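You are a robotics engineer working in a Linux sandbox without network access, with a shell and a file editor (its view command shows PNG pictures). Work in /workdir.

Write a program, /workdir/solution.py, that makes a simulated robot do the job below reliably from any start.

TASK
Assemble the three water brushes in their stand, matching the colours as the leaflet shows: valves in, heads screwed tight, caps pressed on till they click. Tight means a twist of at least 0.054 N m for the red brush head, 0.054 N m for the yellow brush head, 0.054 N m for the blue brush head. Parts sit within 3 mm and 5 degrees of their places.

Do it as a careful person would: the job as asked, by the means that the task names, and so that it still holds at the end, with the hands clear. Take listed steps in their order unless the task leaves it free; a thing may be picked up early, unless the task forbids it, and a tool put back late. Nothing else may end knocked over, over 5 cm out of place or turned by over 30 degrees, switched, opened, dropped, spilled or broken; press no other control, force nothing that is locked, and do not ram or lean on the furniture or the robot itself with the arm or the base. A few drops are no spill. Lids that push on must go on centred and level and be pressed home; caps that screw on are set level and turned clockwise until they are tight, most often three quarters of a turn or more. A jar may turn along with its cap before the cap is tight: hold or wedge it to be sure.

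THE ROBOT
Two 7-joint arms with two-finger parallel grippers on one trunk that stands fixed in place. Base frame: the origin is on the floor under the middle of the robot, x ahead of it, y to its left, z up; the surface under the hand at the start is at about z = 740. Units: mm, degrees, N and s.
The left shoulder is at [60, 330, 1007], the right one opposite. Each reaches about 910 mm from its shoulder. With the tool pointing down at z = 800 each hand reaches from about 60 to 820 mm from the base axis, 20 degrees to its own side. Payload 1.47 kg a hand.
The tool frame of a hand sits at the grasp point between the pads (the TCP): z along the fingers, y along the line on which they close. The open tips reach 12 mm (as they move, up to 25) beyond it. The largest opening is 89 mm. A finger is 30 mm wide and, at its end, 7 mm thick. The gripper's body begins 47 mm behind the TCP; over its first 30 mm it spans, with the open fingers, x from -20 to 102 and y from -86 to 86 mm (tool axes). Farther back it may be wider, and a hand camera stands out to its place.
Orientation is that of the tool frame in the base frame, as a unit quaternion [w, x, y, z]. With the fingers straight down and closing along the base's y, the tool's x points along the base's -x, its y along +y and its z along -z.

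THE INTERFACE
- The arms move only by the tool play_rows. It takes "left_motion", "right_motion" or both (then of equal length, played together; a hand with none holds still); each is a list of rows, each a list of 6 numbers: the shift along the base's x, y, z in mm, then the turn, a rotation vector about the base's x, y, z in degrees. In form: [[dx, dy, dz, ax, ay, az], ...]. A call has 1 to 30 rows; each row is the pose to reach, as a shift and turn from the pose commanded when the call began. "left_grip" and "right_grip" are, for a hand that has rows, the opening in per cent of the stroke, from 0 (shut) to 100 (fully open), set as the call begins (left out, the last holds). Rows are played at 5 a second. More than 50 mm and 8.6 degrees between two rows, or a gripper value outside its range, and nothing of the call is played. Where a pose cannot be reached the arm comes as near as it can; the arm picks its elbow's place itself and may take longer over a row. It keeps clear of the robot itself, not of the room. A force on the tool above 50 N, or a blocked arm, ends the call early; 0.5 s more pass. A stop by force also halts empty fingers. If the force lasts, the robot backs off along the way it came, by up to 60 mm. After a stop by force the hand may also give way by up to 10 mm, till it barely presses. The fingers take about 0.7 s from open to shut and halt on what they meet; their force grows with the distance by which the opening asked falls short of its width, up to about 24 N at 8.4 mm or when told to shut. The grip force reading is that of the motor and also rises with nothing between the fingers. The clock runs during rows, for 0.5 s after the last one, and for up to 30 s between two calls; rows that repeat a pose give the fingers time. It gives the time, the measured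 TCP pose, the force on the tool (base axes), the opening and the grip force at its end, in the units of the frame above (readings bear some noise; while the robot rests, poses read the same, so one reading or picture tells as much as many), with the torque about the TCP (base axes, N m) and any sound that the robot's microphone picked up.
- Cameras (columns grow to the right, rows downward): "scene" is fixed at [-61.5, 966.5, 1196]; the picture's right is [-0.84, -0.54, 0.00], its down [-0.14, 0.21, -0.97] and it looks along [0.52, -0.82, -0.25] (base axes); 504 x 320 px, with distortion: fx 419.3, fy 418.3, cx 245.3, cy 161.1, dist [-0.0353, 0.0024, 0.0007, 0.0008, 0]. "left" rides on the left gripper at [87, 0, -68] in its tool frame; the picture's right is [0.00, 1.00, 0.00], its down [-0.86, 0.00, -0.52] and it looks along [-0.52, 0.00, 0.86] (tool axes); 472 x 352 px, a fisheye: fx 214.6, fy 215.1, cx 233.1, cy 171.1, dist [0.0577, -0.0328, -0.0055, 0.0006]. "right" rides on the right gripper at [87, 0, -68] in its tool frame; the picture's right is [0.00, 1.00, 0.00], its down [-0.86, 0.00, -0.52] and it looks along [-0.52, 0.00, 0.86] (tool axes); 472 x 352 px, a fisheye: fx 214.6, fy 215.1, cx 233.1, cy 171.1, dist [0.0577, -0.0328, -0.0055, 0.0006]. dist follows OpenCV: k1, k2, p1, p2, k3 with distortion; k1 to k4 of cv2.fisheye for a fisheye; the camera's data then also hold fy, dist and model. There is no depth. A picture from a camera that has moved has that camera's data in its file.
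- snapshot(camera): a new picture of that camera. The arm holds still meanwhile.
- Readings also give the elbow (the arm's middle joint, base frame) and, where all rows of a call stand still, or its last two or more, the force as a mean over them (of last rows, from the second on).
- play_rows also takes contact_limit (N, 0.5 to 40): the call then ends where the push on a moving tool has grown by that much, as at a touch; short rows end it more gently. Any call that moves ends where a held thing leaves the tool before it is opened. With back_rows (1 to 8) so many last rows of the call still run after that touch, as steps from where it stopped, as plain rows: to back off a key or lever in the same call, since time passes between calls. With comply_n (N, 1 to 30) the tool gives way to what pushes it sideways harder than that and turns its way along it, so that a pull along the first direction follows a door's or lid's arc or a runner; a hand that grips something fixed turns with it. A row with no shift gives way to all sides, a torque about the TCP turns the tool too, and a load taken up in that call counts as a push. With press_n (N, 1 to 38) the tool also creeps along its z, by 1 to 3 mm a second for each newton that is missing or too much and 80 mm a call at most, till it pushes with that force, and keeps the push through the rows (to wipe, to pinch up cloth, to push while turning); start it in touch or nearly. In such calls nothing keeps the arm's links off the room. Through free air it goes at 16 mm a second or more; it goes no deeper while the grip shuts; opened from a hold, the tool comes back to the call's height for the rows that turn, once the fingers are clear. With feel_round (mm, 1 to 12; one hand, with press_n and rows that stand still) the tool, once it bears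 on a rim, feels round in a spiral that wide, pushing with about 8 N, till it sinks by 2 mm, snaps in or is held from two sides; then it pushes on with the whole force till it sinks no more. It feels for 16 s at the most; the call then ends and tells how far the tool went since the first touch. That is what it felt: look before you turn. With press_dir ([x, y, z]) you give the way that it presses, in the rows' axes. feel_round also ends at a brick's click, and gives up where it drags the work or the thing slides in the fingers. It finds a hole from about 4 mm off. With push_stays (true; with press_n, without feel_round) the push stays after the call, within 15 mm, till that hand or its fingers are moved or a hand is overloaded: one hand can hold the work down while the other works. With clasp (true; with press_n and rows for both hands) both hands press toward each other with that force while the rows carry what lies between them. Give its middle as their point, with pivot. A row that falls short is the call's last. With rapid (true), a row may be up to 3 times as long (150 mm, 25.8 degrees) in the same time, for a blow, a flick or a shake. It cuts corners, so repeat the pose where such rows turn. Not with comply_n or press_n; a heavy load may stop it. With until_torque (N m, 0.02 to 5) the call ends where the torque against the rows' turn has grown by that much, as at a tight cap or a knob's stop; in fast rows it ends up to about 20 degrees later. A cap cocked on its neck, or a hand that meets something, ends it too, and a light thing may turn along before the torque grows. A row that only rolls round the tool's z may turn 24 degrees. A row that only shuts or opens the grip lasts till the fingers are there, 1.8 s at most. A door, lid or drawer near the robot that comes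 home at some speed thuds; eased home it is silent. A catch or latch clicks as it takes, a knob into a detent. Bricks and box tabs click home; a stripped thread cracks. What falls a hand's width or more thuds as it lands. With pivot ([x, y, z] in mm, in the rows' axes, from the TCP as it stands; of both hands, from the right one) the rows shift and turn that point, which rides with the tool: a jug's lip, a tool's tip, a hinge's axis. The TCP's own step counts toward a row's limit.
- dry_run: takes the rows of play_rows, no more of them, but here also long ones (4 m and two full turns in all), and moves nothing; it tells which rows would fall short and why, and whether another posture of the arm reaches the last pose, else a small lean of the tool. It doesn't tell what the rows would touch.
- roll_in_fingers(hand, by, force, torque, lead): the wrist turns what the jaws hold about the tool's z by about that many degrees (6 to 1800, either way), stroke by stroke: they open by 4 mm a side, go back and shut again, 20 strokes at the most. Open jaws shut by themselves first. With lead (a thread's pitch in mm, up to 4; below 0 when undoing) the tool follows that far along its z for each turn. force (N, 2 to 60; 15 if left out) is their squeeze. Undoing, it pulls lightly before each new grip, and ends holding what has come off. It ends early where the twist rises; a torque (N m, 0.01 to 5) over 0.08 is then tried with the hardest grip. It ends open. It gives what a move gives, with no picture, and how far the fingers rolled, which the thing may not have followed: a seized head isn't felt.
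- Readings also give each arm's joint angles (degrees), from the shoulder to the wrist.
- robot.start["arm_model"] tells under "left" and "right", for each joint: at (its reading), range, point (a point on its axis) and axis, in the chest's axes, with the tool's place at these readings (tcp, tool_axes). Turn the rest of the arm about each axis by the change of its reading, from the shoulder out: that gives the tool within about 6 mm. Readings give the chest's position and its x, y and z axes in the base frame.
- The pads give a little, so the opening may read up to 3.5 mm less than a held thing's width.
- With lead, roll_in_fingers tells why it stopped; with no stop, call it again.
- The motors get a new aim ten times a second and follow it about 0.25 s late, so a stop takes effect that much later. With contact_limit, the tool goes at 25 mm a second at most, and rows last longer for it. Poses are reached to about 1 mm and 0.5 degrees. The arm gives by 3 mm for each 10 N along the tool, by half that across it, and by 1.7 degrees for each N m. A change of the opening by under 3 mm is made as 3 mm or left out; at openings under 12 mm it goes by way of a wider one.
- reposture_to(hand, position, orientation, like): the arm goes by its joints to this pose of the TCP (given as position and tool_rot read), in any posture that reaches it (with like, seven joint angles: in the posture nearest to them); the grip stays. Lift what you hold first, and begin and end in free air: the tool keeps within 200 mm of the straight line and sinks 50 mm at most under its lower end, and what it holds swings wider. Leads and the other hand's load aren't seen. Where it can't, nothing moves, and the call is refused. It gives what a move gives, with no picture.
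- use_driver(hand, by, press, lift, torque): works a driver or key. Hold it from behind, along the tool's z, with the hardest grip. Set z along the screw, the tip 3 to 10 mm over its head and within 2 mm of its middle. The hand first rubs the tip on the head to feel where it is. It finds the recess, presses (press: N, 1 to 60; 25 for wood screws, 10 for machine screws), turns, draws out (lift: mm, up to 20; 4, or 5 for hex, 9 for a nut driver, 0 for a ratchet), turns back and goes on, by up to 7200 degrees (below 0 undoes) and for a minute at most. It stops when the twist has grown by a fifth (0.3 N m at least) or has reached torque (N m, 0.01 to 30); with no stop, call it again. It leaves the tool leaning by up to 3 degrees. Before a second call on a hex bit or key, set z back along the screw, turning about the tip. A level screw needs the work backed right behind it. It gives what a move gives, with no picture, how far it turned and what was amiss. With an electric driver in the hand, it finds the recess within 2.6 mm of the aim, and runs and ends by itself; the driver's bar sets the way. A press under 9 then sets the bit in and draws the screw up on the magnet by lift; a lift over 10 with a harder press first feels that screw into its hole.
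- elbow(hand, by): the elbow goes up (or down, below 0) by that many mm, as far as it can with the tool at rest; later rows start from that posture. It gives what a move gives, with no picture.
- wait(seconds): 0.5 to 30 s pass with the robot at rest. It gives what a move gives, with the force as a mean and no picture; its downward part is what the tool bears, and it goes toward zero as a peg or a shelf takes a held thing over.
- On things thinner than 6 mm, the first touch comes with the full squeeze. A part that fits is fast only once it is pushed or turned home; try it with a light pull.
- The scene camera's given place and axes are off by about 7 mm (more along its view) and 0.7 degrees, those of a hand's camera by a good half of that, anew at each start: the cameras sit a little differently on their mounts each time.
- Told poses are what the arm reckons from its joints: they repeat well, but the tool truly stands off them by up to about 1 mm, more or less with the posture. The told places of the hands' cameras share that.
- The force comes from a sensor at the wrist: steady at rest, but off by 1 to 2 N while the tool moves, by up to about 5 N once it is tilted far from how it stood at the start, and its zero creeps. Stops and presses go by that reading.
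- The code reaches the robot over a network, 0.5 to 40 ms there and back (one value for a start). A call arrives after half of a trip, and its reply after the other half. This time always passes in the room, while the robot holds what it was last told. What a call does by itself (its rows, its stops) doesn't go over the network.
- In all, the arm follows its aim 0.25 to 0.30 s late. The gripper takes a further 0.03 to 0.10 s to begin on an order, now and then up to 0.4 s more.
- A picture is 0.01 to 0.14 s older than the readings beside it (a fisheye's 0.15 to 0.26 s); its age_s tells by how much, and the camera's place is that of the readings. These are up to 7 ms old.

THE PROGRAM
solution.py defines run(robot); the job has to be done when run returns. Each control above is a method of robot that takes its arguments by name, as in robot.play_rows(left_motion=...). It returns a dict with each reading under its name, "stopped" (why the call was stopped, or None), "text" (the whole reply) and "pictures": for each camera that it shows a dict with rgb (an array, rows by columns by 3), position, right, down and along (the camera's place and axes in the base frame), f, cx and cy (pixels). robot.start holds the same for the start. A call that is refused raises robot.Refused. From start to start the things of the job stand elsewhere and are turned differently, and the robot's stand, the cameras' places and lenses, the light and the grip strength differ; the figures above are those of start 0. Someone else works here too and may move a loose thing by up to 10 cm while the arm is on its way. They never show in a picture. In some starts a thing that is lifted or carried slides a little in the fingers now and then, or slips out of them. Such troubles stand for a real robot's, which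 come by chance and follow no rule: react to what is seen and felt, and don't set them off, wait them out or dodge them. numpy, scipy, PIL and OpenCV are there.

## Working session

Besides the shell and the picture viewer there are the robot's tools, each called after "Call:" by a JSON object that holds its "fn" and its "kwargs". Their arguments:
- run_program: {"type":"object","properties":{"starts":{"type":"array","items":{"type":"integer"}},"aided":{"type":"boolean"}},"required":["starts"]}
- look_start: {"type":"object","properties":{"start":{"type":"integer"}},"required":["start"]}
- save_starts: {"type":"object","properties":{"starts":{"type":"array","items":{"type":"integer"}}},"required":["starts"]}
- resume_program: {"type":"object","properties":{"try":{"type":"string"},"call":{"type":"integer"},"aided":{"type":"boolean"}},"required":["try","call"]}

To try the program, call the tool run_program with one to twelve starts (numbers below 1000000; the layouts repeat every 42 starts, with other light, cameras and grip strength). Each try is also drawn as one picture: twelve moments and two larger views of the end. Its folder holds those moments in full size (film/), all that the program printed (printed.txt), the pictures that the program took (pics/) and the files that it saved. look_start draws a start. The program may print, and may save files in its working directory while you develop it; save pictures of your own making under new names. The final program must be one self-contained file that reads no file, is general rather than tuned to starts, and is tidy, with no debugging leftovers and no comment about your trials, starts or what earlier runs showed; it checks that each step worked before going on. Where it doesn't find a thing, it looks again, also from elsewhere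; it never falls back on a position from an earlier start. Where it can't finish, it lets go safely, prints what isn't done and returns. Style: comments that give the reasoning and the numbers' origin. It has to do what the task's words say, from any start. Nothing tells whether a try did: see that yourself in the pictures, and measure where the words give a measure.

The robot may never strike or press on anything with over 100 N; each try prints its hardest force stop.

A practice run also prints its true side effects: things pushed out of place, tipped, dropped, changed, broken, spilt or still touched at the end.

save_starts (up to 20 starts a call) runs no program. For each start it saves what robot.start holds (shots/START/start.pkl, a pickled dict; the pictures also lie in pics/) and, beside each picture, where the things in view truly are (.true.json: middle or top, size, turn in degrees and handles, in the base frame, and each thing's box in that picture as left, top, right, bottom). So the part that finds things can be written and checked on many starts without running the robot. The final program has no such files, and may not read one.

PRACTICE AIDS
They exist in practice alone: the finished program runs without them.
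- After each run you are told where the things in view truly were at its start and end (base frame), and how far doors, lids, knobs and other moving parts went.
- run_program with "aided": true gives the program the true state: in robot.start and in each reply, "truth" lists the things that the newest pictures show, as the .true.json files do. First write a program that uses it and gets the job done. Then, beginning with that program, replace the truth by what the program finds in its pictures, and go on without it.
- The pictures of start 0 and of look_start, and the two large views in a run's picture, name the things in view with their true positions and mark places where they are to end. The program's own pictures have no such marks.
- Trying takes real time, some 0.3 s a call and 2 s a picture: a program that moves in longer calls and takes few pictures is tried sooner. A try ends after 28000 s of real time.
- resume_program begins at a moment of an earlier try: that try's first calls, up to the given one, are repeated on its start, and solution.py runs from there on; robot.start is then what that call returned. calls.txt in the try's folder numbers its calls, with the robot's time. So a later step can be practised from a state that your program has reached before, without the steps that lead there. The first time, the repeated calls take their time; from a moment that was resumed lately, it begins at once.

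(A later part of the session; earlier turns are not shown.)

```bash
cd /workdir; cat src/g_find.py src/j_survey.py
```

```text
# ---------------------------------------------------------------- finding the fixtures

class Plan:
    """The work area from above, on a grid with x down the rows and y along them."""
    LOW, HIGH = np.array([330.0, -660.0]), np.array([990.0, 600.0])

    def __init__(self, views, z, step=2.0):
        self.views, self.step = views, step
        x, y = np.meshgrid(*(np.arange(a, b, step) for a, b in zip(self.LOW, self.HIGH)), indexing="ij")
        self.points = np.dstack([x, y, np.full_like(x, z)])
        self.pixels = [view.project(self.points) for view in views]
        # A near view counts for more than a far one.
        self.weights = [(sample(view.map("free"), pixels) > 0.99) * (300 / np.linalg.norm(self.points - view.pose.p, axis=2)) ** 3
                        for view, pixels in zip(views, self.pixels)]

    def layers(self, name):
        return [sample(view.map(name), pixels) for view, pixels in zip(self.views, self.pixels)]

    def mean(self, name):
        total = sum(weight * layer for weight, layer in zip(self.weights, self.layers(name)))
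        return (total / (sum(self.weights) + 0.01)).astype(np.float32)

    def spots(self, name, inner, outer):
        """How much a disc of the material stands out from a ring that begins at the outer radius."""
        reach = int((outer + 4) / self.step)
        radius = self.step * np.hypot(*np.mgrid[-reach:reach + 1, -reach:reach + 1])
        disc, around = radius <= inner, (radius >= outer) & (radius <= outer + 4)
        return cv2.filter2D(self.mean(name), -1, disc / disc.sum() - around / around.sum())

    def peaks(self, score, apart, least, most, heights=None):
        """The best (score, point) pairs that lie apart."""
        score, found = score.copy(), []
        points = self.points if heights is None else np.dstack([self.points[..., :2], heights])
        while len(found) < most and score.max() > least:
            at = np.unravel_index(score.argmax(), score.shape)
            found.append((float(score[at]), points[at]))
            cv2.circle(score, (int(at[1]), int(at[0])), int(apart / self.step), -1, -1)
        return found


def table_colour(views):
    """The table fills most of a view from high up, so the median tint of its well-lit pixels is the table's."""
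    pixels = np.concatenate([view.rgb[20:200:4, 100:380:4].reshape(-1, 3) for view in views]).astype(float)
    pixels = pixels[(pixels.max(axis=1) < 250) & (pixels.max(axis=1) > 50)]
    return 3 * np.median(pixels / pixels.sum(axis=1, keepdims=True), axis=0)


def stand_marks(world):
    """The dots, and the mouths of the sockets that are still empty."""
    marks = [(ring(DOT_RADIUS, DOT_HEIGHT, x, DOT_OFFSET), colour) for colour, x in world.slots.items()]
    return marks + [(corners([x, 0, 0], [*SOCKET_SIZE, 0]), "dark") for colour, x in world.slots.items() if not world.built[colour]]


def dot_rows(view):
    """Where one view shows a red, a yellow and a blue dot in a row at the sockets' pitch, as (stand, slots) pairs."""
    plan = Plan([view], STAND_TOP)
    for dots in itertools.product(*(plan.peaks(plan.spots(colour, 6, 10), 15, 0.15, 6) for colour in COLOURS)):
        for order, sign in itertools.product(((0, 1, 2), (1, 0, 2), (0, 2, 1)), (1, -1)):
            a, b, c = (dots[i][1] for i in order)
            if np.linalg.norm(a + c - 2 * b) < 10 and abs(np.linalg.norm(c - a) - 2 * SOCKET_PITCH) < 9:
                R = frame(Z, sign * (c - a))
                yield (Pose((a + b + c) / 3 - DOT_OFFSET * R[:, 1], R),
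                       {COLOURS[i]: sign * (place - 1) * SOCKET_PITCH for place, i in enumerate(order)})


def find_stand(world, views):
    """Takes the row of dots that the most views bear out; the leaflet's print has such rows too. Each view gets
    its own fit, since a camera may not be calibrated yet. Tells if the stand was found."""
    options = []
    for pose, slots in itertools.chain(*map(dot_rows, views)):
        if slots == world.slots or not world.slots:
            trial = copy.copy(world)
            trial.stand, trial.slots = pose, slots
            fits = [fit(stand_marks(trial), pose, [view], [8, 8, 0, 0, 0, 3], reach=9, solids=trial.brush_solids()) for view in views]
            options.append((sum(support ** 3 for _, support in fits), fits, slots))
    if not options or max(option[0] for option in options) < 0.5:
        return False
    _, fits, world.slots = max(options, key=lambda option: option[0])
    world.stand = max(zip(fits, views), key=lambda pair: pair[0][1] ** 2 * pair[1].scale(pair[0][0].p))[0][0]
    return True


def calibrate(hand, far, close):
    """Finds how the camera sits on the hand: the dots must be in the same place from every view. Tells if all close
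    views agree, which they don't if the stand was moved."""
    world = hand.cell.world

    def unpack(x):
        return Pose(x[:3], turn(x[3:6], 1.0)), world.stand.nudged([x[6], x[7], 0, 0, 0, x[8]])

    def misses(x):   # in units of the 0.4 mm that the arm's pose is good to; the mount is good to 5 mm and 0.6 degrees
        mount, stand = unpack(x)
        return np.concatenate([(view.project(stand(dot), view.told @ mount) - pixel) / view.scale(stand.p) / 0.4
                               for view, dot, pixel in sightings] + [x[:3] / 5, x[3:6] / 0.6])

    for _ in range(2):   # the first round's mount helps to find the dots that it missed
        sightings = []
        for view, (colour, x) in itertools.product(far + close, world.slots.items()):
            dot = Pose(world.stand([x, DOT_OFFSET, DOT_HEIGHT]), world.stand.R)
            if shows(view, dot(ring(DOT_RADIUS + 2)), []).all():
                # The camera may sit over 10 mm off, along its view too, which changes the dot's size.
                guesses = [dot + shift for shift in grid((0, -9, 9), (0, -9, 9), [0])]
                seen, support = best_fit([(ring(DOT_RADIUS), colour)], guesses, [view], [8, 8, 8, 0, 0, 0], np.zeros(3), 6 * view.scale(dot.p))
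                if support > 0.8:
                    sightings.append((view, [x, DOT_OFFSET, DOT_HEIGHT], view.project(seen.p)))
        if len(sightings) < 6:
            return False
        solution = least_squares(misses, np.zeros(9), loss="soft_l1", f_scale=2)
        hand.mount, world.stand = unpack(solution.x)
        for view in far + close:
            view.maps.pop("free")
    sizes = np.linalg.norm(solution.fun[:-6].reshape(-1, 2), axis=1)
    agreeing = [view for (view, _, _), size in zip(sightings, sizes) if size < 6]
    return len(close) >= 4 and all(view in agreeing for view in close)


def find_boards(views):
    """Squares of wood with bare table round them; the edges on top tell rails from pegs, and which way they run."""
    plan = Plan(views, BOARD_TOP, 4.0)
    wood = np.maximum(plan.mean("wood"), 0.6 * plan.mean("colourful"))
    yaws, scores = np.arange(0, 90, 3), []
    for yaw in yaws:
        out = np.abs(grid(range(-42, 43), range(-42, 43)) * plan.step @ turn(Z, yaw)[:2, :2]).max(axis=1).reshape(85, 85) - Board.SIZE / 2
        inside, outside = (out < 0) & (out > -30), (out > 0) & (out < 16)
        scores.append(cv2.filter2D(wood, -1, inside / inside.sum() - outside / outside.sum()))
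    boards = []
    for _, point in plan.peaks(np.max(scores, axis=0), 190, 0.5, 2):
        row, column = np.round((point[:2] - plan.LOW) / plan.step).astype(int)
        pose = Pose(point, turn(Z, yaws[np.argmax([score[row, column] for score in scores])]))
        best = sorted(views, key=lambda view: -view.scale(point))[:3]
        pose, _ = fit(Board(pose, False).pieces()[:1], pose, best, [4, 4, 0, 0, 0, 3])
        options = [Board(pose.nudged([0, 0, 0, 0, 0, yaw]), railed) for railed in (True, False) for yaw in (0, 90, 180, 270)]
        boards.append(max(options, key=lambda board: fit(board.pieces()[1:], board.pose, best, np.zeros(6), reach=1.5)[1]))
    return boards


def find_leaflet(views):
    """The leaning plane on which the print looks the same from all views, and the stretch of it that has print."""
    prints = []
    for view in views:
        grey = np.log(view.map("rgb").min(axis=2) + 15)
        prints.append((cv2.GaussianBlur(grey, (0, 0), 1.3) - cv2.GaussianBlur(grey, (0, 0), 6)).clip(-0.15, 0.15) * view.map("free"))

    def sheet(x, yaw):
        return Pose([x, 0, TABLE], turn(Z, yaw) @ turn(Y, LEAFLET_LEAN) @ np.column_stack([-Y, Z, -X]))

    def agreement(x, yaw, step):
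        across = np.arange(-500, 500, step)
        points = sheet(x, yaw)(grid(across, np.arange(45, 150, step), [0]))
        layers = np.array([sample(image, view.project(points)) for image, view in zip(prints, views)])
        return across, (layers.sum(axis=0) ** 2 - (layers ** 2).sum(axis=0)).reshape(len(across), -1).sum(axis=1)

    best = max(grid(np.arange(620, 940, 8), np.arange(-12, 13, 3)), key=lambda place: agreement(*place, 9)[1].sum())
    best = max(best + grid(np.arange(-8, 9, 2), np.arange(-3, 3.1, 0.75)), key=lambda place: agreement(*place, 5)[1].sum())
    across, printed = agreement(*best, 2)
    printed = np.sqrt(np.maximum(printed, 0))
    width = int(LEAFLET_SIZE[0] / 2) - 10   # the print has a margin of 10 mm
    middle = across[np.convolve(printed, np.ones(width), "same").argmax()]
    # The print is lopsided, so the sheet's own edges have the last word.
    paper = [(corners([0, LEAFLET_SIZE[1] / 2, 0], [*LEAFLET_SIZE, 0]), None)]
    fits = [fit(paper, sheet(*best).nudged([middle + shift, 0, 0, 0, 0, 0]), views, [6, 1, 1, 0, 0.5, 0], reach=3)
            for shift in range(-36, 37, 8)]
    return max(fits, key=lambda result: result[1])[0]


def find_clutter(world, views):
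    """Heaps of whatever else is big and colourful."""
    plan = Plan(views, TABLE + 10, 3.0)
    strange = (plan.mean("colourful") > 0.6) & (plan.mean("wood") < 0.4) & could_lie_at(world, plan.points)
    for solid in world.solids():
        if solid not in world.clutter:
            strange[strange] = solid.distance(plan.points[strange]) > 3
    wide = cv2.morphologyEx(strange.astype(np.uint8), cv2.MORPH_OPEN, cv2.getStructuringElement(cv2.MORPH_ELLIPSE, (13, 13)))
    count, labels = cv2.connectedComponents(wide)
    return [Heap(plan, labels == label) for label in range(1, count)]


# ---------------------------------------------------------------- getting to know the table

# Places of the camera (y toward the hand's own side), and how far the fingers lean forward there. The first three see
# that half of the table from three directions; the others look again, lower and from elsewhere.
SURVEY = [((470, 370, 1080), 40), ((470, 90, 1080), 40), ((680, 230, 1060), 32)]
SURVEY_AGAIN = [((330, 250, 1050), 30), ((560, 480, 1000), 35), ((600, 20, 1040), 30), ((730, 400, 1000), 35)]
AHEAD = [((600, 300, 1070), 68), ((480, 60, 1070), 72)]   # those see only the leaflet's foot, and these all of it


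def survey(hand, places=SURVEY):
    """Pictures of the table from high up, with the fingers shut so that they hide little."""
    hand.other.park()
    hand.grip(0)
    views = []
    for eye, lean in places:
        R = frame(turn(Y, -lean) @ -Z, X)
        try:
            hand.reach(Pose(np.array(eye) * [1, hand.side, 1] - R @ CAMERA.p, R))
            views.append(hand.picture())
        except Trouble as trouble:
            print(trouble)
    return views


def circle_stand(hand):
    """Pictures of the dots with the hand turned and tilted in turn; only that tells its camera's offset from theirs."""
    middle, views = hand.cell.world.stand([0, DOT_OFFSET / 2, 0]), []
    outward = heading_of(middle - hand.arm.points[0])
    for yaw, lean, height in ((0, 55, 75), (-115, 0, 60), (0, 0, 100), (115, 0, 60)):
        # Leaning outward gives the arm more reach, and a higher place more room.
        for more, higher, share in grid((0, 20, 35), (0, 40), (1, 0.8)):
            R = turn(Z, outward) @ turn(Y, -max(lean, more)) @ turn(Z, yaw * share) @ frame(-Z, X)
            ray = R @ turn(Y, 13) @ CAMERA.axis
            eye = middle + ray * (height + higher + (R @ CAMERA.p)[2]) / ray[2]
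            try:
                hand.reach(Pose(eye - R @ CAMERA.p, R))
            except Trouble:
                continue
            views.append(hand.picture())
            break
    return views


def seek_stand(hand, views=None):
    """Finds the stand in the given survey or a new one, else from other places. Returns the views that show it."""
    views = views or survey(hand)
    if not find_stand(hand.cell.world, views):
        views = survey(hand, SURVEY_AGAIN)
        if not find_stand(hand.cell.world, views):
            raise Trouble("the stand isn't found")
    return views


def explore(cell):
    """Finds the fixtures, measures both cameras' mounts on the stand's dots, and then finds the parts."""
    world, views, ahead = cell.world, [], []
    for hand in cell.hands.values():
        ahead += survey(hand, AHEAD)
        own = survey(hand)
        hand.white = table_colour(own)
        world.leaflet = world.leaflet or find_leaflet(own + ahead)
        for _ in range(3):
            own = seek_stand(hand, own)
            if calibrate(hand, own, circle_stand(hand)):
                break
            own = survey(hand)
        views += own
    world.leaflet = find_leaflet(views + ahead)
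    take_stock(cell, views)


def take_stock(cell, views=None):
    """Finds everything loose anew. Where that has not helped before, it also looks from other places."""
    world = cell.world
    if views is None:
        places = SURVEY + (SURVEY_AGAIN if cell.setbacks > 1 else [])
        views = [view for hand in cell.hands.values() for view in survey(hand, places)]
        find_stand(world, views)
    views = [view.without_stand() for view in views]
    wanted = [(kind, None if kind == "valve" else colour) for kind in KINDS for colour in COLOURS if kind not in world.built[colour]]
    world.boards = find_boards(views)
    world.clutter = find_clutter(world, views)
    world.loose = find_parts(world, views, wanted)
    world.clutter = find_clutter(world, views)   # a huddle of parts may have passed for clutter
```

```bash
cd /workdir; cat src/h_parts.py
```

```text
# ---------------------------------------------------------------- finding the parts

# The stretches of each part that show its colour, as (from, to, radius).
SHOWN = {"barrel": [(0, 90, 9.5), (90, 102, 6.5)], "valve": [(0, 10, 3.6), (10, 21, 5.7)],
         "head": [(0, 27, 10)], "cap": [(0, 49, 9.5)]}
LYING_HEIGHT = {"barrel": 7.5, "valve": 5.7, "head": 10.0, "cap": 9.6}


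def material_of(kind, colour):
    return "black" if kind == "valve" else colour


def likeness(kind, colour, middles, axes, views):
    """For many poses at once: how well the part's colour fills its shape, and stops at its sides and at both ends."""
    stretches, total, weight = SHOWN[kind], 0.0, 1e-6
    for view in views:
        scale = view.scale(middles[0])
        margin, ray = max(2.5, 1.8 / scale), unit(middles - view.pose.p)
        side = unit(np.cross(axes, ray) + 1e-6)
        along, end_on = np.cross(ray, side), (axes * ray).sum(axis=1)[:, None, None]
        (bottom, _, low), (_, top, high) = stretches[0], stretches[-1]
        # Probes as (along the axis, to the side, past an end's face as it is seen, and a plain margin past that).
        wall = 0.7 * (kind == "head")   # neither end of a head has its colour, so its probes keep to the near wall
        groups = [[(z, k * r, wall * r, 0) for a, b, r in stretches for z in np.linspace(a + 2, b - 2, (b - a) // 8 + 2) for k in (-0.6, 0, 0.6)],
                  [(z, k * (r + margin), 0, 0) for a, b, r in stretches for z in np.linspace(a + 3, b - 3, (b - a) // 8 + 2) for k in (-1, 1)],
                  [(bottom, k * low, -low, -margin) for k in (-0.5, 0, 0.5)], [(top, k * high, high, margin) for k in (-0.5, 0, 0.5)]]
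        means, seen = [], []
        for group in groups:
            z, out, face, past = np.array(group).T[:, None, :, None]
            past = past + face * (np.abs(end_on) if means else end_on)
            pixels = view.project(middles[:, None] + (z - MIDDLE[kind]) * axes[:, None] + out * side[:, None] + past * along[:, None])
            free = sample(view.map("free"), pixels)
            means.append((sample(view.map(material_of(kind, colour)), pixels) * free).sum(axis=1) / (free.sum(axis=1) + 1e-6))
            seen.append(free.mean(axis=1))
        share = np.mean(seen, axis=0) ** 4 * scale ** 2
        total = total + share * (means[0] - 0.5 * means[1] - 0.3 * means[2] - 0.3 * means[3])
        weight = weight + share
    return total / (weight + 0.02)


def lay(kind, middle, axis):
    """The pose of a part with its x level."""
    R = frame(axis, np.cross(Z, axis) + 1e-6 * Y)
    return Pose(middle - MIDDLE[kind] * R[:, 2], R)


def gap_under(kind, middles, axes, supports):
    """For many poses at once: how far the part is over the table or the nearest support."""
    down = (axes * axes[:, 2:] - Z)[:, None]
    z, radius = np.array([(z, min(r, LYING_HEIGHT[kind])) for a, b, r in SHOWN[kind] for z in np.linspace(a, b, (b - a) // 6 + 1)]).T
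    underside = (middles[:, None] + (z - MIDDLE[kind])[:, None] * axes[:, None] + radius[:, None] * down).reshape(-1, 3)
    gaps = np.min([underside[:, 2] - TABLE] + [solid.distance(underside) for solid in supports], axis=0)
    return gaps.reshape(len(middles), -1).min(axis=1)


def unrest(kind, middles, axes, supports):
    """A penalty for poses that float, sink into their support, or lean: nearly all parts lie flat or stand."""
    gap = gap_under(kind, middles, axes, supports)
    return 0.02 * np.clip(gap - 1, 0, 10) + 0.05 * np.maximum(-gap - 1, 0) + 0.2 * np.abs(axes[:, 2]) * np.linalg.norm(axes[:, :2], axis=1)


def search(world, kind, colour, point, views, spread):
    """The likeliest pose near a point, lying, leaning or standing, as (likeness, middle, axis)."""
    supports = near(world.supports(), point, SHOWN[kind][-1][1] / 2 + spread + 10)
    ways = [heading(yaw) for yaw in range(0, 180 if kind in ("head", "cap") else 360, 20)]
    poses = [(point + [x, y, z], way) for x, y in grid(*[np.linspace(-spread, spread, 4)] * 2) for z in (-9, 0, 9) for way in ways + [Z]]
    middles, axes = np.array(poses).transpose(1, 0, 2)
    rng, size = np.random.default_rng(0), np.array([[spread / 3, spread / 3, 3.5], [0.2, 0.2, 0.2]])
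    for round_ in range(6):   # each round scatters new poses round the best ones, less widely than the last
        scores = likeness(kind, colour, middles, axes, views) - unrest(kind, middles, axes, supports)
        order = np.argsort(-scores)[:10]
        best = scores[order[0]], middles[order[0]], axes[order[0]]
        if best[0] < 0.15 + 0.05 * round_:
            break
        noise = rng.normal(size=(2, 160, 3)) * size[:, None]
        noise[:, :10], noise[1, 80:, 2] = 0, 0
        middles, axes = np.tile(middles[order], (16, 1)) + noise[0], unit(np.tile(axes[order], (16, 1)) + noise[1])
        size *= 0.68
    return best


def closed_end(cap, views):
    """Above 0 if the cap's top looks like its closed end, which has an opaque band of fuller colour than the tube."""
    votes = 0.0
    for view in views:
        facing = frame(cap.pose.axis, view.pose.p - cap.middle)
        points = np.array([[cap.pose(z * Z) + 9.5 * facing @ heading(around) for around in (-50, -30, -10, 10, 30, 50)]
                           for z in (LENGTH["cap"] - 2.2, LENGTH["cap"] - 8, 2.2, 8)])
        rgb = view.at("rgb", points)
        fullness = np.log(np.ptp(rgb, axis=2) + 5)
        if view.at("free", points).min() > 0.99:
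            side_on = np.linalg.norm(np.cross(cap.pose.axis, unit(view.pose.p - cap.middle)))
            votes += np.median(fullness[0] - fullness[1] - fullness[2] + fullness[3]) * (side_on * view.scale(cap.middle)) ** 2
    return votes


def nose_end(head, views, solids):
    """Above 0 if the head's top looks like its nose: the end that faces a camera is white there, or else a dark bore."""
    votes = 0.0
    for view in views:
        toward = unit(view.pose.p - head.middle)
        facing, end_on = frame(head.pose.axis, toward), toward @ head.pose.axis
        face = head.middle + np.sign(end_on) * MIDDLE["head"] * head.pose.axis + np.outer([-3, 0, 3], facing[:, 1])
        wall = np.array([head.middle + 10 * facing @ heading(around) for around in (-45, -20, 20, 45)])
        if shows(view, np.vstack([face, wall]), solids).all():
            whiter = np.log((np.median(view.at("rgb", face).min(axis=1)) + 5) / (np.median(view.at("rgb", wall).min(axis=1)) + 5))
            pixels = 10 * abs(end_on) * view.scale(head.middle)   # half the face's width, as it is seen
            votes += np.sign(end_on) * np.clip(whiter - 0.25, -0.4, 0.4) * ramp(pixels, 2, 8)
    return votes


def trace(part, views, solids=()):
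    """The part moved onto its edges, and their support. One that nearly lies flat or stands straight does so exactly."""
    kind, pivot = part.kind, MIDDLE[part.kind] * Z
    pose, _ = fit(part.pieces(), part.pose, views, [3, 2, 3, 7, 10, 3], pivot, max(3.0, 4 * views[0].scale(part.middle)), solids)
    slant, nearly = angle(pose.axis, Z), 14 if kind == "valve" else 5
    slack = [2, 2, 2, 5, 5, 3]
    if abs(slant - 90) < nearly:
        pose, slack = lay(kind, pose(pivot), pose.axis * [1, 1, 0]), [2, 2, 2, 0, 5, 0]
    elif abs(slant - 90) > 90 - nearly:
        pose, slack = lay(kind, pose(pivot), Z * np.sign(pose.axis[2])), [2, 2, 2, 0, 0, 0]
    pose, support = fit(part.pieces(), pose, views, slack, pivot, 2.5, solids)
    return part.at(pose), support


def identify(kind, colour, middle, axis, views, solids=()):
    """Fits the part both ways round, and returns the better one with its edges' support."""
    options, ways = [], [axis, -axis]
    if kind == "valve":   # so stubby that its colour says little about its slant
        level = unit(axis * [1, 1, 0] + 1e-6 * X)
        ways = [level * sign * np.cos(slant) + Z * np.sin(slant) for sign in (1, -1) for slant in (-0.7, 0, 0.7)]
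        ways = [Z, -Z] + [way for way in ways if abs(way @ axis) > 0.6]
    for way in ways:
        shift = (way - axis) * (MIDDLE[kind] - SHOWN[kind][-1][1] / 2)
        part, support = trace(Part(kind, colour, lay(kind, middle + shift, way)), views, solids)
        if kind == "cap":
            hint = closed_end(part, views)
        elif kind == "head":
            hint = nose_end(part, views, solids) + fit(part.pieces()[1:], part.pose, views, [0.5, 0.5, 1, 3, 3, 0], MIDDLE[kind] * Z, 2, solids)[1]
        else:
            hint = 0.5 * likeness(kind, colour, part.middle[None], part.pose.axis[None], views)[0]
        slanted = abs(part.pose.axis[2]) * np.linalg.norm(part.pose.axis[:2])
        upturned = kind == "valve" and part.pose.axis[2] < -0.9   # rare, and an upright one with its stem in shadow looks alike
        options.append((support + hint - 0.3 * slanted - 0.2 * upturned, support, part))
    _, support, part = max(options, key=lambda option: option[0])
    return part, support


def valve_by_edges(world, point, views):
    """A valve's sheen, or a shadow beside it, can mislead the search by colour. This lays one down every way round near
    a point and goes by its edges. Returns it if they leave no doubt, else None: other dark things reach 0.7."""
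    places = grid(*[range(-12, 13, 6)] * 2, [TABLE + LYING_HEIGHT["valve"] - point[2]]) + point
    middles, axes = np.array([(place, heading(yaw)) for place in places for yaw in range(0, 360, 45)]).transpose(1, 0, 2)
    for _ in range(4):   # up onto whatever is there
        middles[:, 2] -= np.minimum(gap_under("valve", middles, axes, near(world.supports(), point, 40)), 0)
    guesses = [lay("valve", middles[i], axes[i]) for i in np.argsort(-likeness("valve", None, middles, axes, views))[:100]]
    pivot, solids = MIDDLE["valve"] * Z, world.fixtures()
    pose, _ = best_fit(Part("valve", None, None).pieces(), guesses, views, [3, 2, 3, 15, 15, 3], pivot, 4 * views[0].scale(point), solids)
    valve, support = identify("valve", None, pose(pivot), pose.axis, views, solids)
    return valve if support > 0.8 and likeness("valve", None, valve.middle[None], valve.pose.axis[None], views)[0] > 0.3 else None


def could_lie_at(world, points):
    """False for the leaflet's print, for points inside the stand, and for those in the air beside it."""
    on_leaflet = world.leaflet.local(points)
    behind_leaflet = (np.abs(on_leaflet[..., 0]) < LEAFLET_SIZE[0] / 2) & (on_leaflet[..., 2] < 0)
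    over_stand = (np.abs(world.stand.local(points) - STAND_OFFSET * Y)[..., :2] < STAND_SIZE[:2] / 2).all(axis=-1)
    return ~behind_leaflet & (over_stand == (points[..., 2] > STAND_TOP))


def overlap(part, other):
    """Whether the coloured stretches of two parts are in one place. A head's white nose may well lie inside a cap."""
    cores = part.pose(np.outer(np.linspace(3, SHOWN[part.kind][-1][1] - 3, 8), Z))
    return min(solid.distance(cores).min() for solid in other.solids()[:1 if other.kind == "head" else None]) < 1


def nearest_views(world, views, point, count):
    """The nearest views that have the point in sight."""
    views = [view for view in views if shows(view, point[None], world.fixtures())[0]]
    return sorted(views, key=lambda view: -view.scale(point))[:count]


def doubt(world, point):
    """Counts against places that have misled before, and against the folds and shadows of other things."""
    return 0.4 * sum(np.linalg.norm(point - place) < 12 for place in world.mistaken) + 0.2 * (point[2] > STAND_TOP) \
        + 0.25 * bool(near(world.clutter, point, 20))


def find_parts(world, views, wanted):
    """Looks over the table and the stand's top for the wanted (kind, colour) pairs; the best matches get their
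    places first."""
    plans, options = [Plan(views, z) for z in (TABLE + 7, BOARD_TOP + 9, BOARD_TOP + 18, STAND_TOP + 8)], []
    for kind, colour in dict.fromkeys(wanted):
        disc, apart, most = (("black", 4, 10), 14, 16) if kind == "valve" else ((colour, 7, 18), 22, 9)
        # The views agree on a spot only in the plan at its own height.
        scores = np.array([plan.spots(*disc) * could_lie_at(world, plan.points) for plan in plans])
        heights = np.array([plan.points[0, 0, 2] for plan in plans])[scores.argmax(axis=0)]
        peaks = plans[0].peaks(scores.max(axis=0), apart, 0.15, 40, heights)
        peaks.sort(key=lambda peak: doubt(world, peak[1]) - peak[0])
        sights = [(point, nearest_views(world, views, point, 3)) for _, point in peaks[:most]]
        guesses = [(*search(world, kind, colour, point, best, 24 if kind == "barrel" else 9), best) for point, best in sights if best]
        parts = []
        for score, middle, axis, best in sorted(guesses, key=lambda guess: doubt(world, guess[1]) - guess[0]):
            if score > 0.35 and len(parts) < wanted.count((kind, colour)) + 3 and could_lie_at(world, middle) \
                    and all(np.linalg.norm(middle - part.middle) > 7 for part in parts):
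                part, support = identify(kind, colour, middle, axis, best, world.fixtures())
                parts.append(part)
                options.append((score + 0.5 * support - doubt(world, middle), part))
    found, missing = [], list(wanted)
    for score, part in sorted(options, key=lambda option: -option[0]):
        if (part.kind, part.colour) in missing and not any(overlap(part, other) or overlap(other, part) for other in found):
            missing.remove((part.kind, part.colour))
            found.append(part)
    return found
```

```bash
cd /workdir; grep -n "truth\|pickle\|open(" solution.py; cp solution.py solution_042.py; md5sum solution.py
```

```text
1f9bd616cf8b6632fb12acda963b75c0  solution.py
```

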